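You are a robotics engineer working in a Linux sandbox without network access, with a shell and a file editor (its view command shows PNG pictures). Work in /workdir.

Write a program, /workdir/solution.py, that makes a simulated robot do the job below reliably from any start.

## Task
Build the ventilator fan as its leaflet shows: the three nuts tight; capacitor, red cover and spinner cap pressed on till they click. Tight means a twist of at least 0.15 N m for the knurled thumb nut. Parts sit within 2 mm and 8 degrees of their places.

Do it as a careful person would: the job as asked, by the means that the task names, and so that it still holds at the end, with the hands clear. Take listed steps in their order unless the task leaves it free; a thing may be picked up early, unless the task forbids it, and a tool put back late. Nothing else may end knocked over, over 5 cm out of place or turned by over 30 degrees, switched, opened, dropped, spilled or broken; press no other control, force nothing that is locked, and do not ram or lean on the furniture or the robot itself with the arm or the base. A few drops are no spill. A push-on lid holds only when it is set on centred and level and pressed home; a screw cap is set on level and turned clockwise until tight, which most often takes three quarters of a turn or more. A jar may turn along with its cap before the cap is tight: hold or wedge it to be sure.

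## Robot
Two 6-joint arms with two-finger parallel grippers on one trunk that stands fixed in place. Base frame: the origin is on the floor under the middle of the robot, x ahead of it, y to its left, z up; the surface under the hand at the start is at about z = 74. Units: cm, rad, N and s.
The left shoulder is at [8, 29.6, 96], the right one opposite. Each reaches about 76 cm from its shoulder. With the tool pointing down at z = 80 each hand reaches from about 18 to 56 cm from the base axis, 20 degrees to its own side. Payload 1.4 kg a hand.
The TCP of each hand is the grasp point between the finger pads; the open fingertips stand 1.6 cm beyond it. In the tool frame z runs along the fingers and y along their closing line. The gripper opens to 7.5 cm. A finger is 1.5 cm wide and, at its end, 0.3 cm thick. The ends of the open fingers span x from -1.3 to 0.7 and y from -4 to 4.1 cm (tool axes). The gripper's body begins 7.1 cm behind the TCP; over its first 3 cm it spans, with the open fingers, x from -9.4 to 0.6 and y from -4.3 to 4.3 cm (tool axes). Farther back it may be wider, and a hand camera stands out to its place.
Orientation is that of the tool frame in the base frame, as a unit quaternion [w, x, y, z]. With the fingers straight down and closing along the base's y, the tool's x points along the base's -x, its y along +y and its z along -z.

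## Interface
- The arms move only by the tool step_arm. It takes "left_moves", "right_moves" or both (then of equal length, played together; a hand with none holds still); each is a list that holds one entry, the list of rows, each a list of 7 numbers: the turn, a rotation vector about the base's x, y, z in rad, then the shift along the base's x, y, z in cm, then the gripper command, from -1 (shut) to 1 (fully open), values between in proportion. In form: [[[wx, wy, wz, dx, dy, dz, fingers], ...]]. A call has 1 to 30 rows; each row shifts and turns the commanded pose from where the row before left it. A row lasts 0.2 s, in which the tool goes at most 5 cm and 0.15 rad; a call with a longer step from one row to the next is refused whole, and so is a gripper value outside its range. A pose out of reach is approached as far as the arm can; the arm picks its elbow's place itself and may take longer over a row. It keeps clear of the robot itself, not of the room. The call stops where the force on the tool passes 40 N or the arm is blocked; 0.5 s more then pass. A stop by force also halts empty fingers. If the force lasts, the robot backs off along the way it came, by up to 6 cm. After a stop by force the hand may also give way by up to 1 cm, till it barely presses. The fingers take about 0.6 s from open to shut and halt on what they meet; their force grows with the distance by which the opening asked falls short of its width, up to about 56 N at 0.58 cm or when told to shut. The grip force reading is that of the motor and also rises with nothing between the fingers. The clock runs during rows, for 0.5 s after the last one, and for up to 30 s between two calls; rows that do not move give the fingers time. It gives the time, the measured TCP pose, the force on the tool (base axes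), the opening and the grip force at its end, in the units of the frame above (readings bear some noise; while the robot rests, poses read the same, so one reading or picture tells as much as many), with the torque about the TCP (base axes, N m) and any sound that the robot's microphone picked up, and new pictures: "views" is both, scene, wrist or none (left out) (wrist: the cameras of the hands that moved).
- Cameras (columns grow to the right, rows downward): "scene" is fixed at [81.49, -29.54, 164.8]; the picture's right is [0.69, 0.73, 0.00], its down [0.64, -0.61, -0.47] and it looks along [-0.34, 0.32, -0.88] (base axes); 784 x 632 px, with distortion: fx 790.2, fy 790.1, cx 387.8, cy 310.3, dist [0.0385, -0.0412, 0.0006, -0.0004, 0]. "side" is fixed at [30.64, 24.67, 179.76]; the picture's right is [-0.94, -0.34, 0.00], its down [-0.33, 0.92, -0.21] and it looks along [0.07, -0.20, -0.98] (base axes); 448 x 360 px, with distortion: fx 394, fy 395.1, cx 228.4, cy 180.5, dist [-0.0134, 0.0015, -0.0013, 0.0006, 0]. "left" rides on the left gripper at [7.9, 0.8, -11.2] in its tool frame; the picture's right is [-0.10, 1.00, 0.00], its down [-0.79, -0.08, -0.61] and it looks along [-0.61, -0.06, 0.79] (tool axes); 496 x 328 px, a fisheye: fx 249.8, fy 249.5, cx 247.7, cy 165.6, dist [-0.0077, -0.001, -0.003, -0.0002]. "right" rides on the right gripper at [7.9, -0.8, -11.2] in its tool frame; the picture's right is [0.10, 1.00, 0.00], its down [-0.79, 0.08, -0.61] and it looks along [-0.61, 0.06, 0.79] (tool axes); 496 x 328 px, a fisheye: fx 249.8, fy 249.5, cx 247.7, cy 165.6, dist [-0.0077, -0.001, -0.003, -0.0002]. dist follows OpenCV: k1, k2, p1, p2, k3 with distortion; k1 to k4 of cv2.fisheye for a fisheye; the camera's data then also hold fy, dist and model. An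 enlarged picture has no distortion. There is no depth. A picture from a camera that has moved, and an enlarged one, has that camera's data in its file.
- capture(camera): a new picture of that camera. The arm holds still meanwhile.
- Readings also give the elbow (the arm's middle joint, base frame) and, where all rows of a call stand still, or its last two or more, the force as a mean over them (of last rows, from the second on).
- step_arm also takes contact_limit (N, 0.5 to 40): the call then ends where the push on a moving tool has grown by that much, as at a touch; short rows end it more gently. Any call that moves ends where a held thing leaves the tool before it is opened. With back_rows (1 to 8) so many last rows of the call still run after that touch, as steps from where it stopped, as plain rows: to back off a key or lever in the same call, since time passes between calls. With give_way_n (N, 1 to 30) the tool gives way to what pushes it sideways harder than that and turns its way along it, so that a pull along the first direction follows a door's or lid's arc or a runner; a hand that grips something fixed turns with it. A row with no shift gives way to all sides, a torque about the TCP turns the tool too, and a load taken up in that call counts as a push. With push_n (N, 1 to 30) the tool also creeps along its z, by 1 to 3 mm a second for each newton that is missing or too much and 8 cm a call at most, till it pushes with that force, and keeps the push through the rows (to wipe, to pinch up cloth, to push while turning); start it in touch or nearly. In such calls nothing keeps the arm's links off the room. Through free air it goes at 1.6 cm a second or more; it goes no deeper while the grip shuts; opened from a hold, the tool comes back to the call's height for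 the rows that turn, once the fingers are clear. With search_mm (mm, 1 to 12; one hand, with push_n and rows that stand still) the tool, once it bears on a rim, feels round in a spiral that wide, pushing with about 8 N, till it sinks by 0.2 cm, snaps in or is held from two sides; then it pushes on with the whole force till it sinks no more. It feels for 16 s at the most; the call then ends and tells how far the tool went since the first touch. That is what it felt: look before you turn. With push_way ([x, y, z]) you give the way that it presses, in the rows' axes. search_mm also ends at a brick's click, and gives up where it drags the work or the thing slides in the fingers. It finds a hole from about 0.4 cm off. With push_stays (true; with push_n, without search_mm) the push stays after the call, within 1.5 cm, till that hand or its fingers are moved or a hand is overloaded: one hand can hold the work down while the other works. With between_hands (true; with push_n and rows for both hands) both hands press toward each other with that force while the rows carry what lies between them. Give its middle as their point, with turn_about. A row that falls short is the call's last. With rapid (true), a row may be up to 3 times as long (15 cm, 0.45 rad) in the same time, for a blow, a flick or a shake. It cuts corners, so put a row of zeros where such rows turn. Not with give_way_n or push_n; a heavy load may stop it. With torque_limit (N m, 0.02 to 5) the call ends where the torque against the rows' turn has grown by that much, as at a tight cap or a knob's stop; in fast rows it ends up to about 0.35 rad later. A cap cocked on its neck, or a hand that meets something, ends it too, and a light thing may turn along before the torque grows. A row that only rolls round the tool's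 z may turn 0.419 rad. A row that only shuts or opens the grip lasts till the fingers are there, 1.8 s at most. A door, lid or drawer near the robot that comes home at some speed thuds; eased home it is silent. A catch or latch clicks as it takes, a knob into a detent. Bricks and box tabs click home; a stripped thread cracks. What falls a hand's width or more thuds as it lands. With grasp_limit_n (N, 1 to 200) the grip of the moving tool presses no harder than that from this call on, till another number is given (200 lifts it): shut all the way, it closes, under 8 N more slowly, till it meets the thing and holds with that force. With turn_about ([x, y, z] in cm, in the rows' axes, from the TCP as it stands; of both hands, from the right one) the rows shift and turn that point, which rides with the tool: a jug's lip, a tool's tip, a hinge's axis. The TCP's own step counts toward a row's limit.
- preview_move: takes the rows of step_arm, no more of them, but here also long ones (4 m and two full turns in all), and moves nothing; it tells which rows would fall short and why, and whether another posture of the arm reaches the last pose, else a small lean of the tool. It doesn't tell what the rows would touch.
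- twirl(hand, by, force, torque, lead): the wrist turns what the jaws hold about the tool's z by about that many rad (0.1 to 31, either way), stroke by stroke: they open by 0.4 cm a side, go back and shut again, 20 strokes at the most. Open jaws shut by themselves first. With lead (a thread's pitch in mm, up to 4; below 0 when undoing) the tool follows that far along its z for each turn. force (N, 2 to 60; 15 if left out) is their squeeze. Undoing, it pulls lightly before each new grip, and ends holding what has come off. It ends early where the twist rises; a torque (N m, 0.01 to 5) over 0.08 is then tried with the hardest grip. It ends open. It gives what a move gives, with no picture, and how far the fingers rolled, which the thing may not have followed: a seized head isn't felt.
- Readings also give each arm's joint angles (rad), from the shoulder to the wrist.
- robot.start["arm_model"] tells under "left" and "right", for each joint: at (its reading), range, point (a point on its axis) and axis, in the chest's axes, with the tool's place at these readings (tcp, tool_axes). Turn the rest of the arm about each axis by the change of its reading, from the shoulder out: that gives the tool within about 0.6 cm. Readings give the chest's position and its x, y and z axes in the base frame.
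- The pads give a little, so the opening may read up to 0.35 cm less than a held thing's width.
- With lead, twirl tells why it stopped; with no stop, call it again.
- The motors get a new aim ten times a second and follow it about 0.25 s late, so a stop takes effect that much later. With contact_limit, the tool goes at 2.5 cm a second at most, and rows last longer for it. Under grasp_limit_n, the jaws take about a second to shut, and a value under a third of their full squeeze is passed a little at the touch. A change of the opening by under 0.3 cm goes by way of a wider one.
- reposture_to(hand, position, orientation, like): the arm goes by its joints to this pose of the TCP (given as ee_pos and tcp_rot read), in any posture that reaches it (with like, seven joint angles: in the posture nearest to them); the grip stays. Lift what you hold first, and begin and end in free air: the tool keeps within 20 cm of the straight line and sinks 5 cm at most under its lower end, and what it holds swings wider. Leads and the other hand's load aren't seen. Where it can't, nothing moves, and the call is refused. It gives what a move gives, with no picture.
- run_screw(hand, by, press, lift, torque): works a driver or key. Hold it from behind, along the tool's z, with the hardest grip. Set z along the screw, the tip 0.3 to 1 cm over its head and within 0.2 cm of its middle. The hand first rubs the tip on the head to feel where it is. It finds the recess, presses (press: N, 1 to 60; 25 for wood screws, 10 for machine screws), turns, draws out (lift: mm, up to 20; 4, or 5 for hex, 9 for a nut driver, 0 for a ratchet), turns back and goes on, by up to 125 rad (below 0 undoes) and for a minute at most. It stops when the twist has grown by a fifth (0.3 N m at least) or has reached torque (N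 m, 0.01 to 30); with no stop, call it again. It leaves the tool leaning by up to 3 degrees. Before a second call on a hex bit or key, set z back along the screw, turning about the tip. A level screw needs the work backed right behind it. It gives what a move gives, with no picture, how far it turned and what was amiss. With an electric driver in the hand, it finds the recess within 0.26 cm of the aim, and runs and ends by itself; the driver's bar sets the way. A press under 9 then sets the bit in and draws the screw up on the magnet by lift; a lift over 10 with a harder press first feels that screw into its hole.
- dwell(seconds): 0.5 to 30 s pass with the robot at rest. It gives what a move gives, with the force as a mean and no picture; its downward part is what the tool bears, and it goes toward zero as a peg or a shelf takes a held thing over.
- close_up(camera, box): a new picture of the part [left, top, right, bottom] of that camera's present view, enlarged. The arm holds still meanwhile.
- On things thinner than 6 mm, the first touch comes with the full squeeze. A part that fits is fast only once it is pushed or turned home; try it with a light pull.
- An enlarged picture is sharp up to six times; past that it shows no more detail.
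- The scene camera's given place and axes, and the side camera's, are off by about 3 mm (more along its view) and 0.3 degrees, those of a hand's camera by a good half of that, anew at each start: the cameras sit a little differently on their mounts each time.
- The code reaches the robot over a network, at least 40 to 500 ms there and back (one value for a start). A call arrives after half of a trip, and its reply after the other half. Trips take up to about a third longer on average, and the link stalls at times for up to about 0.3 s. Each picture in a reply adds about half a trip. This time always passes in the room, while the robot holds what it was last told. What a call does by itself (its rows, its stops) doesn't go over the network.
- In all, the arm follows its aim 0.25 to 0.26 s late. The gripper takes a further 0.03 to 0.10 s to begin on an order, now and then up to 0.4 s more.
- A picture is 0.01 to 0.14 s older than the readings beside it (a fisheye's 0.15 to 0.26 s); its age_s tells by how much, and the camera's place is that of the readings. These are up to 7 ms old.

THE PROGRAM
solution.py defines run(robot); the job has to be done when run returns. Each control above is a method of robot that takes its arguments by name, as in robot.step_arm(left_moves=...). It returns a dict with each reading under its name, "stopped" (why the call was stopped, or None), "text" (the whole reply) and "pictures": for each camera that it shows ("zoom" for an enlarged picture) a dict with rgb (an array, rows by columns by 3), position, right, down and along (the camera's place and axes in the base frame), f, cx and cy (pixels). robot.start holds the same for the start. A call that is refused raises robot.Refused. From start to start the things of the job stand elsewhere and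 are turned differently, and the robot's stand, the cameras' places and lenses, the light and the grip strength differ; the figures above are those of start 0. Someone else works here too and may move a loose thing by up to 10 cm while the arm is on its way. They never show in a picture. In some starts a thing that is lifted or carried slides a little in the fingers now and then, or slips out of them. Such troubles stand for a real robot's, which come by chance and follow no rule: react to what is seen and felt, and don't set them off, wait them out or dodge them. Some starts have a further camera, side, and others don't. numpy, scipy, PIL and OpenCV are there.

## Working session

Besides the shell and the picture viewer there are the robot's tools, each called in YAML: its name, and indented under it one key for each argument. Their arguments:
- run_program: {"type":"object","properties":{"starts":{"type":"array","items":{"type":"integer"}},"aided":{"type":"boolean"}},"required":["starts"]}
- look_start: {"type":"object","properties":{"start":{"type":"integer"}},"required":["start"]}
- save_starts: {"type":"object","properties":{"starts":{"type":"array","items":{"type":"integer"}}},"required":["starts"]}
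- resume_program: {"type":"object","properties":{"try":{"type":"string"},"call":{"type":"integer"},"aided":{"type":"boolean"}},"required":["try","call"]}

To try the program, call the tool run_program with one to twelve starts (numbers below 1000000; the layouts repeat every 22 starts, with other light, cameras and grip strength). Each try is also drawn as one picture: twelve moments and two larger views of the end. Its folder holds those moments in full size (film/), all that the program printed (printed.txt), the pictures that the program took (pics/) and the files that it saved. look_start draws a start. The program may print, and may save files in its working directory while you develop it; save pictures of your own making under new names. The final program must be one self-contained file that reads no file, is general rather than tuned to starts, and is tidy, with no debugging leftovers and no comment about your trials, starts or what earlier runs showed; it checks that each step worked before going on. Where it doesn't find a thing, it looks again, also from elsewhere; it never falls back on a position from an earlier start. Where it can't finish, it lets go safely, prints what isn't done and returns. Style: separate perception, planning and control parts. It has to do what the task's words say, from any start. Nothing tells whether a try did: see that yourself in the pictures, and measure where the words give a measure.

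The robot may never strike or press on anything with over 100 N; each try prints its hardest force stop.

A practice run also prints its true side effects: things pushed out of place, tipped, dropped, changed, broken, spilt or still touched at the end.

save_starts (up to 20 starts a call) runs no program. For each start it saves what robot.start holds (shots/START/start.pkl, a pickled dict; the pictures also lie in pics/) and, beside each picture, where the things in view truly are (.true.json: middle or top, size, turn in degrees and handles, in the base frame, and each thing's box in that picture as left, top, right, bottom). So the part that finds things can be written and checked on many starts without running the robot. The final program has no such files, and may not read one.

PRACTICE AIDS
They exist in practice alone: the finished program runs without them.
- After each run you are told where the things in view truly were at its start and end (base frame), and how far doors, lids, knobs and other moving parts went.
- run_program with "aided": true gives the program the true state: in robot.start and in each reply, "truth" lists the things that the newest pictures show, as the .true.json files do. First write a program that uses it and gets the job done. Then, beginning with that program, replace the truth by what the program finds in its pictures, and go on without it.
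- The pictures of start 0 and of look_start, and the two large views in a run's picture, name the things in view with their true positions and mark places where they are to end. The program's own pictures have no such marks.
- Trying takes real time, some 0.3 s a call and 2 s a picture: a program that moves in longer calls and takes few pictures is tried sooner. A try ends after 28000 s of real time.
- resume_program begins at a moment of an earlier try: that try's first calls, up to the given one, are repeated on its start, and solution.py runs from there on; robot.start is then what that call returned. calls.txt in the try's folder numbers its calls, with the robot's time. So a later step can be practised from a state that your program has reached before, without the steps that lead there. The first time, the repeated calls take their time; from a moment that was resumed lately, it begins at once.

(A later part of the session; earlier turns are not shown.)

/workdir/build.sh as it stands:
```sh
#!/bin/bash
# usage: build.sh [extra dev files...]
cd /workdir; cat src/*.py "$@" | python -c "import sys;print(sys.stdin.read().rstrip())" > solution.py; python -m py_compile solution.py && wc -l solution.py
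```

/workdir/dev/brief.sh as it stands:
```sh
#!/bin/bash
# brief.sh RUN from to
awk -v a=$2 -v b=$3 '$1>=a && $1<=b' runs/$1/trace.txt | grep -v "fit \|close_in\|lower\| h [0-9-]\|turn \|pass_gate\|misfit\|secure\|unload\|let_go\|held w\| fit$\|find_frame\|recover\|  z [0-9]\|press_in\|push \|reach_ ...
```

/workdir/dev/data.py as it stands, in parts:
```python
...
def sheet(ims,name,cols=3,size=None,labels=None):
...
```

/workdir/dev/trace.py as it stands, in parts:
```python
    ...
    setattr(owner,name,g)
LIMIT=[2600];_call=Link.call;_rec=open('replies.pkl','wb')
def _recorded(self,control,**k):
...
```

```bash
cd /workdir && export OPENBLAS_NUM_THREADS=1; sed -n 1,12p dev/mock.py | cut -c1-160; (STEPS=2 timeout 280 python3 dev/mock.py 284 2>&1 | tail -5 | cut -c1-200)
```

```text
exec(open('/workdir/dev/lib.py').read())
import traceback
if os.environ.get("TRACE"): exec(open("/workdir/dev/trace.py").read())
KN={k.name:k for k in KIT+[LEAFLET]}
class Mock:
    class Refused(Exception): pass
    def __init__(s,k):
        s.start=pickle.load(open(f'/workdir/shots/{k%22}/start.pkl','rb'));s.t=0;s.calls=0;s.pics=0;s.worst=[]
        s.L={h:Linkage(h,s.start['chest position']) for h in SIDES};s.q={h:np.delete(s.start[h+'_joint angles'],2) for h in SIDES};s.cmd={h:s.L[h].tool(s.q[h]) 
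    def step_arm(s,**k):
        h='left' if 'left_moves' in k else 'right';rows=k[h+'_moves'][0];assert 1<=len(rows)<=30;m=3 if k.get('rapid') else 1;arm=[a for a in s.job.arms if a.si
        stopped=None
284 t229 calls 94 pics 44 cpu 5  SITE:fraL[33.  4.] UP:capR24 capR UP:carL15 carL 
```

```bash
cd /workdir && sed -i 's/^LIMIT=\[2600\]/LIMIT=[2900]/' dev/trace.py && ./build.sh dev/trace.py && python3 -m py_compile solution.py && rm -rf src_v9 && cp -r src src_v9 && df -h /workdir | tail -1
```

```text
3176 solution.py
/dev/vda        252G   11G   71G  14% /
```

run_program:
  starts: [329,353,355,362,363,364,365,366,367,369,370,371]

```text
start 329: the program ran to its end; ended at 2041 s after 1313 calls; force stops 0; side effects: none; picture: runs/024_start329/film.png
truly, at the start (base frame, cm): ventilator frame middle [44.9, -25.6, 77.3], turned -134.0 degrees; long distance tube middle [51.5, -16.4, 76.0], turned -21.0 degrees; long distance tube middle [63.8, -20.1, 77.2], turned 174.0 degrees; long distance tube middle [43.4, -47.2, 76.0], turned 57.0 degrees; red-sealed bearing middle [47.2, -1.2, 74.4], turned 12.0 degrees; red-sealed bearing middle [68.8, -28.0, 74.4], turned -175.0 degrees; small wound stator middle [46.9, -41.9, 75.9], turned -64.0 degrees; cage rotor middle [73.3, -16.8, 80.2], turned -56.0 degrees; nylon spacer middle [33.5, -16.9, 74.5], turned 111.0 degrees; three-eared end shield middle [30.9, -57.8, 75.4], turned -120.0 degrees; shaft collar middle [61.9, -27.8, 74.4], turned -77.0 degrees; fan propeller middle [56.6, -35.8, 75.1], turned -135.0 degrees; porcelain fuse carrier middle [61.8, 5.4, 75.0], turned -89.0 degrees; knurled thumb nut middle [63.1, -7.5, 75.9], turned 17.0 degrees; knurled thumb nut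 middle [73.5, -24.8, 74.7], turned 168.0 degrees; knurled thumb nut middle [45.1, -9.5, 74.7], turned -132.0 degrees
truly, at the end (base frame, cm): ventilator frame middle [36.3, 0.4, 77.3], turned -115.0 degrees; long distance tube middle [36.7, -4.3, 77.4], turned -8.0 degrees; long distance tube middle [40.2, 3.2, 77.4], turned -101.0 degrees; long distance tube middle [31.9, 2.4, 77.4], turned 70.0 degrees; red-sealed bearing middle [36.3, 0.4, 80.0], turned -74.0 degrees; red-sealed bearing middle [36.3, 0.4, 75.6], turned -101.0 degrees; small wound stator middle [36.3, 0.4, 77.5], turned -1.0 degrees; cage rotor middle [36.3, 0.4, 80.2], turned -15.0 degrees; nylon spacer middle [36.3, 0.4, 79.1], turned 134.0 degrees; three-eared end shield middle [36.4, -0.7, 79.6], turned 6.0 degrees; shaft collar middle [36.2, 0.4, 81.8], turned -35.0 degrees; fan propeller middle [36.0, 0.4, 83.4], turned 172.0 degrees; porcelain fuse carrier middle [29.2, -2.7, 76.1], turned -115.0 degrees; knurled thumb nut middle [40.2, 3.2, 80.5], turned -64.0 degrees; knurled thumb nut middle [36.7, -4.4, 80.5], turned 169.0 degrees; knurled thumb nut middle [31.9, 2.4, 80.5], turned -141.0 degrees
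Setback: the board is not to be seen.
Setback: the bearing is not where it was.
The fan is built.

start 353: the program ran to its end; ended at 1710 s after 1045 calls; force stops 0; side effects: none; picture: runs/024_start353/film.png
truly, at the start (base frame, cm): ventilator frame middle [47.8, -17.6, 77.3], turned 90.0 degrees; long distance tube middle [55.6, 15.2, 77.2], turned 163.0 degrees; long distance tube middle [45.7, 0.5, 76.0], turned 123.0 degrees; long distance tube middle [59.2, 15.4, 77.2], turned -178.0 degrees; red-sealed bearing middle [69.3, 10.7, 74.4], turned 154.0 degrees; red-sealed bearing middle [47.1, 26.6, 75.2], turned 16.0 degrees; small wound stator middle [44.2, -33.2, 75.9], turned -91.0 degrees; cage rotor middle [39.2, 28.0, 79.0], turned -114.0 degrees; nylon spacer middle [43.5, -6.3, 74.5], turned 64.0 degrees; three-eared end shield middle [57.9, -37.3, 75.4], turned 147.0 degrees; shaft collar middle [49.6, 0.8, 74.4], turned -39.0 degrees; fan propeller middle [63.5, -0.3, 75.1], turned -90.0 degrees; porcelain fuse carrier middle [36.5, 15.8, 75.0], turned -173.0 degrees; knurled thumb nut middle [51.7, -3.5, 74.7], turned -175.0 degrees; knurled thumb nut middle [54.2, 4.6, 74.7], turned 139.0 degrees; knurled thumb nut middle [34.9, 2.7, 74.7], turned 112.0 degrees
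truly, at the end (base frame, cm): ventilator frame middle [33.7, -1.0, 77.3], turned 90.0 degrees; long distance tube middle [31.3, 3.2, 77.4], turned 21.0 degrees; long distance tube middle [38.5, -1.0, 77.4], turned -158.0 degrees; long distance tube middle [31.2, -5.1, 77.4], turned -69.0 degrees; red-sealed bearing middle [33.7, -1.0, 75.6], turned 104.0 degrees; red-sealed bearing middle [33.7, -1.0, 80.0], turned -127.0 degrees; small wound stator middle [33.7, -1.0, 77.5], turned -67.0 degrees; cage rotor middle [33.7, -1.0, 80.2], turned -155.0 degrees; nylon spacer middle [33.7, -1.0, 79.1], turned 63.0 degrees; three-eared end shield middle [33.1, -1.9, 79.6], turned -30.0 degrees; shaft collar middle [33.7, -1.0, 81.8], turned -159.0 degrees; fan propeller middle [33.8, -1.2, 83.4], turned -64.0 degrees; porcelain fuse carrier middle [38.8, 4.8, 76.1], turned 91.0 degrees; knurled thumb nut middle [31.3, 3.2, 80.5], turned -34.0 degrees; knurled thumb nut middle [31.3, -5.1, 80.5], turned 137.0 degrees; knurled thumb nut middle [38.5, -1.0, 80.5], turned 122.0 degrees
Setback: the bearing is not where it was.
Setback: no way to take the bearing.
The fan is built.

start 355: the program ran to its end; ended at 2164 s after 1120 calls; force stops 0; side effects: none; picture: runs/024_start355/film.png
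truly, at the start (base frame, cm): ventilator frame middle [49.7, -12.4, 77.3], turned 90.0 degrees; long distance tube middle [43.6, 0.5, 76.0], turned -127.0 degrees; long distance tube middle [45.8, 37.8, 74.6], turned 157.0 degrees; long distance tube middle [61.5, -21.7, 76.0], turned 167.0 degrees; red-sealed bearing middle [47.1, 8.5, 75.6], turned 116.0 degrees; red-sealed bearing middle [50.9, 2.5, 74.4], turned -55.0 degrees; small wound stator middle [29.0, -14.2, 75.9], turned -23.0 degrees; cage rotor middle [61.4, 31.5, 75.6], turned 4.0 degrees; nylon spacer middle [61.0, -16.5, 74.5], turned 8.0 degrees; three-eared end shield middle [60.6, -30.6, 75.4], turned -77.0 degrees; shaft collar middle [64.4, 4.6, 74.4], turned 22.0 degrees; fan propeller middle [65.3, -5.3, 75.1], turned -90.0 degrees; porcelain fuse carrier middle [38.9, 14.7, 76.2], turned -49.0 degrees; knurled thumb nut middle [36.0, 2.3, 74.7], turned 58.0 degrees; knurled thumb nut middle [68.8, 11.9, 74.7], turned 67.0 degrees; knurled thumb nut middle [55.1, 29.2, 74.7], turned 171.0 degrees
truly, at the end (base frame, cm): ventilator frame middle [33.0, -0.5, 77.3], turned 70.0 degrees; long distance tube middle [37.6, -2.1, 77.4], turned -167.0 degrees; long distance tube middle [29.3, -3.5, 77.4], turned -83.0 degrees; long distance tube middle [32.2, 4.3, 77.4], turned -114.0 degrees; red-sealed bearing middle [33.0, -0.5, 75.6], turned 75.0 degrees; red-sealed bearing middle [33.0, -0.5, 80.0], turned -36.0 degrees; small wound stator middle [33.0, -0.5, 77.5], turned -43.0 degrees; cage rotor middle [33.0, -0.5, 80.2], turned 48.0 degrees; nylon spacer middle [33.0, -0.5, 79.1], turned 27.0 degrees; three-eared end shield middle [32.1, -1.2, 79.6], turned -50.0 degrees; shaft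 collar middle [33.0, -0.5, 81.8], turned 22.0 degrees; fan propeller middle [33.1, -0.8, 83.4], turned -74.0 degrees; porcelain fuse carrier middle [39.8, 3.2, 76.1], turned -110.0 degrees; knurled thumb nut middle [37.5, -2.1, 80.5], turned -22.0 degrees; knurled thumb nut middle [32.2, 4.3, 80.5], turned -39.0 degrees; knurled thumb nut middle [29.3, -3.5, 80.5], turned -175.0 degrees
Setback: the left arm was stopped on its way: stopped in row 13 (left hand): the arm was blocked; the commanded pose is now the measured one.
Setback: the bearing is not where it was.
Setback: the rotor is not where it was.
Setback: the bearing is not where it was.
Setback: the nut is not where it was.
Setback: the fingers do not get to the nut.
Setback: the nut is not where it was.
Setback: no good grip on the nut.
The fan is built.

start 362: the program ran to its end; ended at 1606 s after 982 calls; force stops 1, the hardest at 40 N; side effects: none; picture: runs/024_start362/film.png
truly, at the start (base frame, cm): ventilator frame middle [46.6, 0.2, 77.3], turned -23.0 degrees; long distance tube middle [36.0, 29.4, 76.0], turned -146.0 degrees; long distance tube middle [62.5, 30.1, 76.0], turned 170.0 degrees; long distance tube middle [60.5, 35.4, 76.0], turned -151.0 degrees; red-sealed bearing middle [30.6, 13.3, 74.4], turned -112.0 degrees; red-sealed bearing middle [69.8, 11.6, 74.4], turned 160.0 degrees; small wound stator middle [37.5, -17.4, 75.9], turned -121.0 degrees; cage rotor middle [50.6, 27.4, 80.2], turned 156.0 degrees; nylon spacer middle [54.1, 40.1, 74.5], turned -94.0 degrees; three-eared end shield middle [53.4, -23.4, 75.4], turned -9.0 degrees; shaft collar middle [39.4, 13.5, 75.6], turned -87.0 degrees; fan propeller middle [65.0, 1.5, 75.1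], turned -90.0 degrees; porcelain fuse carrier middle [54.9, 31.4, 75.2], turned -73.0 degrees; knurled thumb nut middle [40.3, 28.5, 75.9], turned -156.0 degrees; knurled thumb nut middle [47.9, 33.4, 74.7], turned 177.0 degrees; knurled thumb nut middle [37.0, 22.5, 74.7], turned 86.0 degrees
truly, at the end (base frame, cm): ventilator frame middle [33.0, -0.3, 77.3], turned -23.0 degrees; long distance tube middle [31.1, -4.8, 77.4], turned 120.0 degrees; long distance tube middle [30.1, 3.5, 77.4], turned 86.0 degrees; long distance tube middle [37.7, 0.2, 77.4], turned -164.0 degrees; red-sealed bearing middle [33.0, -0.3, 75.6], turned -126.0 degrees; red-sealed bearing middle [33.0, -0.3, 80.0], turned 137.0 degrees; small wound stator middle [33.0, -0.3, 77.5], turned -105.0 degrees; cage rotor middle [33.0, -0.3, 80.2], turned 113.0 degrees; three-eared end shield middle [34.1, -0.2, 79.6], turned 97.0 degrees; shaft collar middle [33.0, -0.3, 81.8], turned -106.0 degrees; fan propeller middle [33.1, -0.6, 83.4], turned -67.0 degrees; porcelain fuse carrier middle [36.2, -7.3, 76.1], turned 157.0 degrees; knurled thumb nut middle [37.7, 0.2, 80.5], turned 153.0 degrees; knurled thumb nut middle [31.1, -4.7, 80.5], turned 31.0 degrees; knurled thumb nut middle [30.1, 3.5, 80.5], turned -2.0 degrees; spinner cap middle [33.0, -0.3, 85.5], turned 100.0 degrees
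The fan is built.

start 363: the program ran to its end; ended at 1750 s after 937 calls; force stops 0; side effects: none; picture: runs/024_start363/film.png
truly, at the start (base frame, cm): ventilator frame middle [49.3, -8.0, 77.3], turned -90.0 degrees; long distance tube middle [65.5, 18.2, 77.2], turned -106.0 degrees; long distance tube middle [53.0, 6.0, 76.0], turned -170.0 degrees; long distance tube middle [46.3, 30.6, 76.0], turned 157.0 degrees; red-sealed bearing middle [50.7, 21.4, 75.6], turned 28.0 degrees; red-sealed bearing middle [33.9, -6.1, 74.4], turned 67.0 degrees; small wound stator middle [35.7, -22.2, 75.9], turned 146.0 degrees; cage rotor middle [32.1, 12.2, 79.0], turned 89.0 degrees; nylon spacer middle [32.4, 8.0, 74.5], turned 98.0 degrees; three-eared end shield middle [54.5, -35.3, 75.4], turned 145.0 degrees; shaft collar middle [41.3, 3.4, 74.4], turned -33.0 degrees; fan propeller middle [65.3, -5.1, 75.1], turned -89.0 degrees; porcelain fuse carrier middle [68.3, 10.0, 74.6], turned 81.0 degrees; knurled thumb nut middle [64.9, 4.0, 74.7], turned -153.0 degrees; knurled thumb nut middle [34.5, 26.7, 74.7], turned -2.0 degrees; knurled thumb nut middle [60.4, 27.2, 74.7], turned 52.0 degrees
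truly, at the end (base frame, cm): ventilator frame middle [32.8, -4.2, 77.3], turned -30.0 degrees; long distance tube middle [30.4, -0.1, 77.4], turned -146.0 degrees; long distance tube middle [37.6, -4.3, 77.4], turned 80.0 degrees; long distance tube middle [30.4, -8.4, 77.4], turned 58.0 degrees; red-sealed bearing middle [32.9, -4.3, 80.0], turned -15.0 degrees; red-sealed bearing middle [32.8, -4.2, 75.6], turned 77.0 degrees; small wound stator middle [32.8, -4.3, 77.5], turned 146.0 degrees; cage rotor middle [32.8, -4.3, 80.2], turned 79.0 degrees; nylon spacer middle [32.8, -4.2, 79.1], turned 69.0 degrees; three-eared end shield middle [32.3, -3.3, 79.6], turned -150.0 degrees; shaft collar middle [32.8, -4.3, 81.8], turned -43.0 degrees; fan propeller middle [32.9, -4.5, 83.4], turned -84.0 degrees; porcelain fuse carrier middle [35.2, -11.7, 76.1], turned 150.0 degrees; knurled thumb nut middle [30.4, -0.1, 80.5], turned 139.0 degrees; knurled thumb nut middle [30.4, -8.4, 80.5], turned -129.0 degrees; knurled thumb nut middle [37.6, -4.3, 80.5], turned 118.0 degrees
Setback: no good grip on the fuse carrier.
Setback: no good grip on the fuse carrier.
The fan is built.

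start 364: the program ran to its end; ended at 2075 s after 1051 calls; force stops 0; side effects: none; picture: runs/024_start364/film.png
truly, at the start (base frame, cm): ventilator frame middle [49.2, -0.9, 77.3], turned -179.0 degrees; long distance tube middle [33.5, 18.1, 76.0], turned -19.0 degrees; long distance tube middle [52.6, 22.5, 77.2], turned 140.0 degrees; long distance tube middle [36.1, 30.3, 76.0], turned -97.0 degrees; red-sealed bearing middle [27.9, 22.7, 74.4], turned 67.0 degrees; red-sealed bearing middle [36.8, 35.0, 74.4], turned -8.0 degrees; small wound stator middle [28.6, 1.2, 75.9], turned 102.0 degrees; cage rotor middle [44.6, 40.7, 79.0], turned -69.0 degrees; nylon spacer middle [53.6, 42.6, 74.5], turned 6.0 degrees; three-eared end shield middle [58.1, -21.3, 75.4], turned -5.0 degrees; shaft collar middle [62.9, 18.8, 75.6], turned 102.0 degrees; fan propeller middle [65.3, 4.8, 75.1], turned -90.0 degrees; porcelain fuse carrier middle [68.9, 16.1, 75.0], turned 19.0 degrees; knurled thumb nut middle [53.4, 10.2, 74.7], turned 162.0 degrees; knurled thumb nut middle [31.8, 10.7, 74.7], turned 104.0 degrees; knurled thumb nut middle [45.5, 15.6, 74.7], turned -118.0 degrees
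truly, at the end (base frame, cm): ventilator frame middle [35.4, -0.4, 77.3], turned -180.0 degrees; long distance tube middle [35.3, 4.4, 77.4], turned -78.0 degrees; long distance tube middle [39.5, -2.8, 77.4], turned 151.0 degrees; long distance tube middle [31.2, -2.8, 77.4], turned -87.0 degrees; red-sealed bearing middle [35.4, -0.4, 75.6], turned 59.0 degrees; red-sealed bearing middle [35.4, -0.4, 80.0], turned -57.0 degrees; small wound stator middle [35.4, -0.4, 77.5], turned 133.0 degrees; cage rotor middle [35.4, -0.4, 80.2], turned -137.0 degrees; three-eared end shield middle [35.4, 0.7, 79.6], turned -180.0 degrees; shaft collar middle [35.4, -0.4, 81.8], turned 64.0 degrees; fan propeller middle [35.4, -0.7, 83.4], turned -84.0 degrees; porcelain fuse carrier middle [29.5, 4.7, 76.1], turned 1.0 degrees; knurled thumb nut middle [31.2, -2.9, 80.5], turned -94.0 degrees; knurled thumb nut middle [35.3, 4.4, 80.5], turned -5.0 degrees; knurled thumb nut middle [39.5, -2.8, 80.5], turned -100.0 degrees; spinner cap middle [35.4, -0.4, 85.5], turned -11.0 degrees
Setback: the red cover is not where it was.
The fan is built.

start 365: the program ran to its end; ended at 1623 s after 1029 calls; force stops 0; side effects: none; picture: runs/024_start365/film.png
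truly, at the start (base frame, cm): ventilator frame middle [50.0, -6.6, 77.3], turned -89.0 degrees; long distance tube middle [38.4, 1.7, 76.0], turned -144.0 degrees; long distance tube middle [62.7, 29.6, 76.0], turned 5.0 degrees; long distance tube middle [42.7, 4.6, 76.0], turned -10.0 degrees; red-sealed bearing middle [33.1, 2.6, 74.4], turned -163.0 degrees; red-sealed bearing middle [72.9, 18.0, 74.4], turned -6.0 degrees; small wound stator middle [24.0, -16.0, 75.9], turned 83.0 degrees; cage rotor middle [38.0, -6.4, 79.0], turned 61.0 degrees; nylon spacer middle [62.6, 4.0, 74.5], turned 170.0 degrees; three-eared end shield middle [50.4, -36.2, 75.4], turned -155.0 degrees; shaft collar middle [24.2, -4.1, 74.4], turned 154.0 degrees; fan propeller middle [65.3, -5.3, 75.1], turned -90.0 degrees; porcelain fuse carrier middle [59.4, 21.2, 76.2], turned -167.0 degrees; knurled thumb nut middle [56.5, 7.8, 75.9], turned 97.0 degrees; knurled thumb nut middle [53.2, 26.6, 74.7], turned -64.0 degrees; knurled thumb nut middle [41.2, 15.3, 75.9], turned 79.0 degrees
truly, at the end (base frame, cm): ventilator frame middle [30.3, 3.7, 77.3], turned -49.0 degrees; long distance tube middle [26.7, 0.5, 77.4], turned -124.0 degrees; long distance tube middle [29.4, 8.4, 77.4], turned -62.0 degrees; long distance tube middle [34.9, 2.1, 77.4], turned -9.0 degrees; red-sealed bearing middle [30.3, 3.7, 75.6], turned -161.0 degrees; red-sealed bearing middle [30.3, 3.7, 80.0], turned -26.0 degrees; small wound stator middle [30.4, 3.7, 77.5], turned 104.0 degrees; cage rotor middle [30.3, 3.7, 80.2], turned 81.0 degrees; nylon spacer middle [30.3, 3.7, 79.1], turned -159.0 degrees; three-eared end shield middle [29.5, 3.0, 79.6], turned -50.0 degrees; shaft collar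 middle [30.4, 3.7, 81.8], turned -165.0 degrees; fan propeller middle [30.5, 3.5, 83.4], turned -64.0 degrees; porcelain fuse carrier middle [30.2, -4.1, 76.1], turned 131.0 degrees; knurled thumb nut middle [29.5, 8.4, 80.5], turned 83.0 degrees; knurled thumb nut middle [26.7, 0.6, 80.5], turned -95.0 degrees; knurled thumb nut middle [34.9, 2.1, 80.5], turned 28.0 degrees
The fan is built.

start 366: the program ran to its end; ended at 1808 s after 987 calls; force stops 0; side effects: none; picture: runs/024_start366/film.png
truly, at the start (base frame, cm): ventilator frame middle [34.7, -4.1, 77.3], turned 96.0 degrees; long distance tube middle [47.8, 10.4, 77.2], turned 143.0 degrees; long distance tube middle [46.1, 26.0, 76.0], turned 180.0 degrees; long distance tube middle [69.8, 11.2, 76.0], turned 139.0 degrees; red-sealed bearing middle [77.0, 12.0, 74.4], turned 70.0 degrees; red-sealed bearing middle [58.9, 9.0, 75.6], turned 132.0 degrees; small wound stator middle [55.3, -23.1, 75.9], turned -168.0 degrees; cage rotor middle [40.1, 25.4, 79.0], turned 83.0 degrees; nylon spacer middle [53.6, -13.6, 74.5], turned 9.0 degrees; three-eared end shield middle [42.3, -34.9, 75.4], turned -75.0 degrees; shaft collar middle [50.0, 27.9, 74.4], turned 115.0 degrees; fan propeller middle [60.7, -3.1, 75.1], turned -15.0 degrees; porcelain fuse carrier middle [69.9, 16.2, 75.0], turned 137.0 degrees; knurled thumb nut middle [35.3, 20.2, 74.7], turned 24.0 degrees; knurled thumb nut middle [63.6, 18.8, 75.9], turned 47.0 degrees; knurled thumb nut middle [62.9, 24.9, 74.7], turned -60.0 degrees
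truly, at the end (base frame, cm): ventilator frame middle [35.1, -0.4, 77.3], turned 156.0 degrees; long distance tube middle [30.3, -0.9, 77.4], turned 159.0 degrees; long distance tube middle [37.0, 4.0, 77.4], turned 86.0 degrees; long distance tube middle [37.9, -4.3, 77.4], turned 94.0 degrees; red-sealed bearing middle [35.1, -0.4, 80.0], turned 13.0 degrees; red-sealed bearing middle [35.1, -0.4, 75.6], turned 108.0 degrees; small wound stator middle [35.1, -0.4, 77.5], turned -51.0 degrees; cage rotor middle [35.1, -0.4, 80.2], turned 39.0 degrees; three-eared end shield middle [34.0, -0.5, 79.6], turned -85.0 degrees; shaft collar middle [35.1, -0.4, 81.8], turned 71.0 degrees; fan propeller middle [35.4, -0.4, 83.4], turned -6.0 degrees; porcelain fuse carrier middle [32.0, 6.8, 76.1], turned 156.0 degrees; knurled thumb nut middle [37.1, 4.0, 80.5], turned -101.0 degrees; knurled thumb nut middle [30.3, -0.9, 80.5], turned -81.0 degrees; knurled thumb nut middle [37.9, -4.3, 80.5], turned 111.0 degrees; spinner cap middle [35.1, -0.4, 85.5], turned 144.0 degrees
Setback: the fingers do not get to the red cover.
Setback: the red cover is not where it was.
Setback: no good grip on the nut.
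The fan is built.

start 367: the program ran to its end; ended at 1553 s after 945 calls; force stops 0; side effects: none; picture: runs/024_start367/film.png
truly, at the start (base frame, cm): ventilator frame middle [49.3, -8.0, 77.3], turned -90.0 degrees; long distance tube middle [45.1, 20.2, 77.2], turned -14.0 degrees; long distance tube middle [61.2, 23.5, 77.2], turned -98.0 degrees; long distance tube middle [42.0, 4.1, 76.0], turned -84.0 degrees; red-sealed bearing middle [45.6, 6.0, 74.4], turned 51.0 degrees; red-sealed bearing middle [52.5, 4.2, 74.4], turned 77.0 degrees; small wound stator middle [34.5, -18.0, 75.9], turned 120.0 degrees; cage rotor middle [35.3, 7.6, 79.0], turned 105.0 degrees; nylon spacer middle [28.0, 11.7, 74.5], turned -45.0 degrees; three-eared end shield middle [62.3, -23.9, 75.4], turned -100.0 degrees; shaft collar middle [56.9, 30.0, 74.4], turned 2.0 degrees; fan propeller middle [64.6, -3.2, 75.1], turned -91.0 degrees; porcelain fuse carrier middle [55.0, 25.3, 74.6], turned -76.0 degrees; knurled thumb nut middle [69.4, 21.6, 74.7], turned 163.0 degrees; knurled thumb nut middle [51.5, 14.6, 75.9], turned 111.0 degrees; knurled thumb nut middle [34.2, -6.9, 74.7], turned -142.0 degrees
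truly, at the end (base frame, cm): ventilator frame middle [32.8, -3.2, 77.3], turned -31.0 degrees; long distance tube middle [37.6, -3.3, 77.4], turned -4.0 degrees; long distance tube middle [30.4, 1.0, 77.4], turned -139.0 degrees; long distance tube middle [30.3, -7.4, 77.4], turned -135.0 degrees; red-sealed bearing middle [32.8, -3.2, 75.6], turned 90.0 degrees; red-sealed bearing middle [32.8, -3.2, 80.0], turned 164.0 degrees; small wound stator middle [32.8, -3.2, 77.5], turned 156.0 degrees; cage rotor middle [32.8, -3.2, 80.2], turned 94.0 degrees; nylon spacer middle [32.8, -3.2, 79.1], turned -68.0 degrees; three-eared end shield middle [32.3, -4.1, 79.6], turned -31.0 degrees; shaft collar middle [32.8, -3.2, 81.8], turned 31.0 degrees; fan propeller middle [32.9, -3.4, 83.4], turned -65.0 degrees; porcelain fuse carrier middle [35.1, -10.6, 76.1], turned -31.0 degrees; knurled thumb nut middle [30.4, 1.0, 80.5], turned 87.0 degrees; knurled thumb nut middle [37.6, -3.2, 80.5], turned 104.0 degrees; knurled thumb nut middle [30.3, -7.3, 80.5], turned -157.0 degrees
Setback: the stator is not where it was.
The fan is built.

start 369: the program ran to its end; ended at 1794 s after 947 calls; force stops 0; side effects: none; picture: runs/024_start369/film.png
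truly, at the start (base frame, cm): ventilator frame middle [49.3, -8.0, 77.3], turned -90.0 degrees; long distance tube middle [36.5, 11.9, 76.0], turned -81.0 degrees; long distance tube middle [40.9, 5.9, 76.0], turned -119.0 degrees; long distance tube middle [37.1, -7.6, 76.0], turned 70.0 degrees; red-sealed bearing middle [55.1, 13.3, 75.6], turned -166.0 degrees; red-sealed bearing middle [46.8, 24.4, 75.1], turned 101.0 degrees; small wound stator middle [28.1, -16.8, 75.9], turned -85.0 degrees; cage rotor middle [60.1, 30.4, 79.0], turned 168.0 degrees; nylon spacer middle [40.9, 8.8, 75.7], turned 5.0 degrees; three-eared end shield middle [57.0, -26.8, 75.4], turned -92.0 degrees; shaft collar middle [62.4, 4.2, 74.4], turned -25.0 degrees; fan propeller middle [65.3, -5.2, 75.1], turned -90.0 degrees; porcelain fuse carrier middle [61.1, 25.2, 75.0], turned -37.0 degrees; knurled thumb nut middle [47.0, 4.9, 74.7], turned -40.0 degrees; knurled thumb nut middle [52.2, 8.5, 75.9], turned -10.0 degrees; knurled thumb nut middle [38.4, 24.3, 75.0], turned 7.0 degrees
truly, at the end (base frame, cm): ventilator frame middle [32.6, -0.4, 77.3], turned -31.0 degrees; long distance tube middle [37.4, -0.4, 77.4], turned -62.0 degrees; long distance tube middle [30.2, 3.8, 77.4], turned -89.0 degrees; long distance tube middle [30.2, -4.5, 77.4], turned 80.0 degrees; red-sealed bearing middle [32.6, -0.4, 75.6], turned -106.0 degrees; red-sealed bearing middle [32.6, -0.3, 80.0], turned -37.0 degrees; small wound stator middle [32.6, -0.4, 77.5], turned -105.0 degrees; cage rotor middle [32.6, -0.4, 80.2], turned 117.0 degrees; nylon spacer middle [32.6, -0.3, 79.1], turned -17.0 degrees; three-eared end shield middle [32.1, 0.6, 79.6], turned -151.0 degrees;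 shaft collar middle [32.6, -0.4, 81.8], turned -66.0 degrees; fan propeller middle [32.8, -0.6, 83.4], turned -65.0 degrees; porcelain fuse carrier middle [35.0, -7.8, 76.1], turned 149.0 degrees; knurled thumb nut middle [30.2, -4.5, 80.5], turned -142.0 degrees; knurled thumb nut middle [37.4, -0.4, 80.5], turned -145.0 degrees; knurled thumb nut middle [30.2, 3.8, 80.5], turned -62.0 degrees
Setback: the spinner cap is not where it was.
The fan is built.

start 370: the program ran to its end; ended at 1520 s after 959 calls; force stops 1, the hardest at 40 N; side effects: none; picture: runs/024_start370/film.png
truly, at the start (base frame, cm): ventilator frame middle [47.6, -3.9, 77.3], turned -8.0 degrees; long distance tube middle [56.9, 5.3, 74.6], turned -2.0 degrees; long distance tube middle [64.2, -14.0, 76.0], turned -106.0 degrees; long distance tube middle [40.9, 26.5, 74.6], turned 180.0 degrees; red-sealed bearing middle [34.0, 6.8, 74.4], turned -166.0 degrees; red-sealed bearing middle [24.6, 4.8, 74.4], turned 157.0 degrees; small wound stator middle [33.6, -34.9, 75.9], turned -103.0 degrees; cage rotor middle [50.0, 28.3, 79.0], turned 99.0 degrees; nylon spacer middle [49.1, -16.4, 74.5], turned -121.0 degrees; three-eared end shield middle [51.8, -29.1, 75.4], turned 129.0 degrees; shaft collar middle [64.5, 19.9, 75.6], turned -2.0 degrees; fan propeller middle [65.3, -5.2, 75.1], turned -90.0 degrees; porcelain fuse carrier middle [42.1, 21.2, 76.2], turned 40.0 degrees; knurled thumb nut middle [60.7, 27.1, 74.7], turned 62.0 degrees; knurled thumb nut middle [52.3, 12.0, 75.9], turned 102.0 degrees; knurled thumb nut middle [53.7, 17.7, 75.9], turned 112.0 degrees
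truly, at the end (base frame, cm): ventilator frame middle [32.3, -4.1, 77.3], turned -28.0 degrees; long distance tube middle [37.1, -4.0, 77.4], turned -34.0 degrees; long distance tube middle [30.1, -8.4, 77.4], turned -54.0 degrees; long distance tube middle [29.7, -0.1, 77.4], turned -173.0 degrees; red-sealed bearing middle [32.3, -4.1, 75.6], turned -163.0 degrees; red-sealed bearing middle [32.3, -4.1, 80.0], turned 99.0 degrees; small wound stator middle [32.3, -4.1, 77.5], turned -51.0 degrees; cage rotor middle [32.3, -4.1, 80.2], turned 51.0 degrees; nylon spacer middle [32.3, -4.1, 79.1], turned -78.0 degrees; three-eared end shield middle [31.7, -3.2, 79.6], turned -148.0 degrees; shaft collar middle [32.3, -4.1, 81.8], turned -39.0 degrees; fan propeller middle [32.4, -4.4, 83.4], turned -72.0 degrees; porcelain fuse carrier middle [34.9, -11.4, 76.1], turned 152.0 degrees; knurled thumb nut middle [29.7, 0.0, 80.5], turned 89.0 degrees; knurled thumb nut middle [37.1, -3.9, 80.5], turned 148.0 degrees; knurled thumb nut middle [30.0, -8.3, 80.5], turned -79.0 degrees
Setback: the fingers missed the tube.
The fan is built.

start 371: the program ran to its end; ended at 1674 s after 986 calls; force stops 0; side effects: none; picture: runs/024_start371/film.png
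truly, at the start (base frame, cm): ventilator frame middle [49.3, -8.0, 77.3], turned -90.0 degrees; long distance tube middle [37.7, 3.2, 76.0], turned 121.0 degrees; long distance tube middle [64.5, 17.5, 77.2], turned -94.0 degrees; long distance tube middle [51.0, 7.9, 77.2], turned -11.0 degrees; red-sealed bearing middle [33.1, 9.0, 74.4], turned 24.0 degrees; red-sealed bearing middle [54.3, 4.1, 74.4], turned 92.0 degrees; small wound stator middle [47.4, -25.4, 75.9], turned 103.0 degrees; cage rotor middle [69.0, 16.9, 79.0], turned 109.0 degrees; nylon spacer middle [39.4, 8.6, 75.7], turned 131.0 degrees; three-eared end shield middle [63.1, -28.9, 75.4], turned -162.0 degrees; shaft collar middle [44.6, 26.3, 74.4], turned 21.0 degrees; fan propeller middle [65.0, -5.1, 75.1], turned -86.0 degrees; porcelain fuse carrier middle [69.2, 9.3, 74.6], turned -82.0 degrees; knurled thumb nut middle [37.6, -13.6, 74.7], turned -57.0 degrees; knurled thumb nut middle [43.8, 4.1, 74.7], turned 6.0 degrees; knurled thumb nut middle [35.4, 23.2, 74.7], turned -15.0 degrees
truly, at the end (base frame, cm): ventilator frame middle [32.5, -4.4, 77.3], turned -31.0 degrees; long distance tube middle [30.1, -8.6, 77.4], turned 100.0 degrees; long distance tube middle [30.2, -0.2, 77.4], turned -137.0 degrees; long distance tube middle [37.3, -4.5, 77.4], turned -73.0 degrees; red-sealed bearing middle [32.5, -4.4, 75.6], turned 14.0 degrees; red-sealed bearing middle [32.5, -4.5, 80.0], turned 104.0 degrees; small wound stator middle [32.5, -4.4, 77.5], turned 101.0 degrees; cage rotor middle [32.5, -4.4, 80.2], turned 61.0 degrees; nylon spacer middle [32.5, -4.4, 79.1], turned 100.0 degrees; three-eared end shield middle [32.0, -3.5, 79.6], turned -151.0 degrees; shaft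 collar middle [32.5, -4.5, 81.8], turned -29.0 degrees; fan propeller middle [32.6, -4.7, 83.4], turned -65.0 degrees; porcelain fuse carrier middle [34.8, -11.8, 76.1], turned -31.0 degrees; knurled thumb nut middle [30.1, -8.5, 80.5], turned -61.0 degrees; knurled thumb nut middle [30.2, -0.2, 80.5], turned -61.0 degrees; knurled thumb nut middle [37.3, -4.5, 80.5], turned -39.0 degrees
The fan is built.
```

```bash
cd /workdir; for r in runs/024_*; do echo "$r snaps $(grep -c 'heard: snap' $r/trace.txt) pops $(grep -c 'heard: pop' $r/trace.txt) thuds $(grep -c thud $r/trace.txt) | $(grep -B3 'DONE nut' $r/trace.txt | grep 'turn ' | grep 'True True turns' | awk '{print $8}' | tr '\n' ' ') | end $(tail -1 $r/trace.txt | cut -c1-60)"; done; grep -h "40 N\|blocked" runs/024_*/trace.txt | cut -c1-200; dev/brief.sh 024_start329 0 200 160 | head -40
```

```text
runs/024_start329 snaps 3 pops 0 thuds 0 | 6.09 6.11 6.10  | end 1312 2036  misfit -> -0.23 0.01
runs/024_start353 snaps 3 pops 0 thuds 0 | 6.10 6.10 6.12  | end 1044 1706  misfit -> 0.06 0.01
runs/024_start355 snaps 3 pops 0 thuds 0 | 6.08 6.09 6.10  | end 1119 2158  misfit -> 0.00 0.01
runs/024_start362 snaps 3 pops 0 thuds 0 | 6.09 6.11 6.10  | end 981 1602  misfit -> -0.02 0.01
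runs/024_start363 snaps 3 pops 0 thuds 0 | 6.10 6.11 6.10  | end 936 1745  misfit -> -0.03 0.01
runs/024_start364 snaps 3 pops 0 thuds 0 | 6.09 6.10 6.10  | end 1050 2069  misfit -> 0.03 0.01
runs/024_start365 snaps 3 pops 0 thuds 0 | 6.10 6.10 6.12  | end 1028 1618  misfit -> 0.02 0.01
runs/024_start366 snaps 3 pops 0 thuds 0 | 6.08 6.11 6.10  | end 986 1803  misfit -> 0.04 0.01
runs/024_start367 snaps 3 pops 0 thuds 0 | 6.10 6.10 6.10  | end 944 1549  misfit -> -0.02 0.00
runs/024_start369 snaps 3 pops 0 thuds 0 | 6.08 6.10 6.10  | end 946 1789  misfit -> -0.04 0.01
runs/024_start370 snaps 3 pops 0 thuds 0 | 6.10 6.11 6.10  | end 958 1517  misfit -> -0.01 0.01
runs/024_start371 snaps 3 pops 0 thuds 0 | 6.10 6.09 6.10  | end 985 1670  misfit -> -0.06 0.01
49 112    !! step_arm stopped in row 13 (left hand): the arm was blocked; the commanded pose is now the measured one
49 112    SETBACK the left arm was stopped on its way: stopped in row 13 (left hand): the arm was blocked; the commanded pose is now the measured one
459 686     !! step_arm stopped in row 13 (right hand): the force on the tool passed its limit at 40 N (the readings are from after the stop); the commanded pose is now the measured one
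346 500   !! step_arm stopped in row 1 (left hand): the force on the tool passed its limit at 40 N (the readings are from after the stop); the commanded pose is now the measured one
0 0 survey
23 19 room missing [board,frame,capacitor,fuse carrier,red cover,tube,tube,tube,bearing,bearing,stator,rotor,nylon spacer,end shield,nut,nut,nut,collar,propelle
23 19 sweep [board]
23 19  hover [ 58.69 -19.21  74.  ] 40
25 31  search R [ 58.69 -19.21  74.  ] 24 [board] -> []
25 31  hover [58.69 -9.21 74.  ] 40
27 34  search R [58.69 -9.21 74.  ] 24 [board] -> []
27 34  hover [ 58.69 -29.21  74.  ] 40
29 36  search R [ 58.69 -29.21  74.  ] 24 [board] -> []
29 36  hover [ 48.69 -19.21  74.  ] 40
31 39  search R [ 48.69 -19.21  74.  ] 24 [board] -> []
31 39   survey
53 54   room missing [board,frame,capacitor,fuse carrier,red cover,tube,tube,tube,bearing,bearing,stator,rotor,nylon spacer,end shield,nut,nut,nut,collar,propel
53 54   sweep [frame]
53 54    hover [ 58.69 -19.21  74.  ] 40
56 66    search R [ 58.69 -19.21  74.  ] 24 [frame] -> [frame[ 42.9 -26.4  74. ]]
56 66 survey
78 81 room missing [board,capacitor,fuse carrier,red cover,tube,tube,tube,bearing,bearing,stator,rotor,nylon spacer,end shield,nut,nut,nut,collar,propeller,spin
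78 81 sweep [board]
78 81  hover [ 58.69 -19.21  74.  ] 40
82 88  search R [ 58.69 -19.21  74.  ] 24 [board] -> [board[ 61.  -13.9  73.9],leaflet[ 55.4 -47.3  74. ]]
82 88 calibrate L
91 108 calibrate R
100 127 hover [ 61.01 -13.85  75.29] 32
102 130 sweep [board,frame,capacitor,fuse carrier,red cover,tube,tube,tube,bearing,stator,rotor,nylon spacer,bearing,end shield,nut,nut,nut,collar,propeller,spi
102 130  hover [ 71.79 -24.31  74.  ] 28
112 132  search R [ 71.79 -24.31  74.  ] 12 [board,frame,capacitor,fuse carrier,red cover,tube,tube,tube,bearing,stator,rotor,nylon spacer,bearing,end shield,nu
112 132  reconsider collar[ 59.7 -29.4  74. ]
112 132   hover [ 59.7  -29.41  74.43] 22 0.00
115 166   search R [ 59.7  -29.41  74.43] 4.35 [collar] -> [collar[ 59.8 -29.4  74. ]]
115 166  reconsider nut[ 71.2 -27.   74. ]
115 166   hover [ 71.25 -26.97  74.69] 22 0.00
118 168   search R [ 71.25 -26.97  74.69] 4.76 [nut] -> [nut[ 71.3 -26.8  74. ]]
118 168  reconsider capacitor[ 59.5 -17.9  75.2]
118 168   hover [ 59.48 -17.85  77.68] 22 0.00
122 172   search R [ 59.48 -17.85  77.68] 6.76 [capacitor] -> [capacitor[ 59.4 -17.7  75.2]]
122 172  reconsider bearing[ 66.6 -29.9  74. ]
122 172   hover [ 66.59 -29.91  74.39] 22 0.00
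126 176   search R [ 66.59 -29.91  74.39] 4.60 [bearing] -> [bearing[ 66.6 -29.9  74. ]]
126 176   hover [ 66.6  -29.9   74.38] 22 0.90
```

```bash
cd /workdir && cat > dev/ends.py <<'E'
# ends.py RUNPREFIX : the last hand pictures of each try (look_over), as one sheet
exec(open('/workdir/dev/see.py').read().split("if __name__")[0])
ims=[];labs=[]
for run in sorted(glob.glob('/workdir/runs/%s_*'%sys.argv[1])):
    fs=sorted(glob.glob(run+'/pics/*_zoom.png'),key=lambda f:int(os.path.basename(f).split('_')[0]))
    ims.append(cv2.imread(fs[-int(sys.argv[2])])[...,::-1]);labs.append(run.split('start')[1])
sheet(ims,'see',4,320,labs)
E
python3 dev/ends.py 024 2
```

```text
(no output)
```

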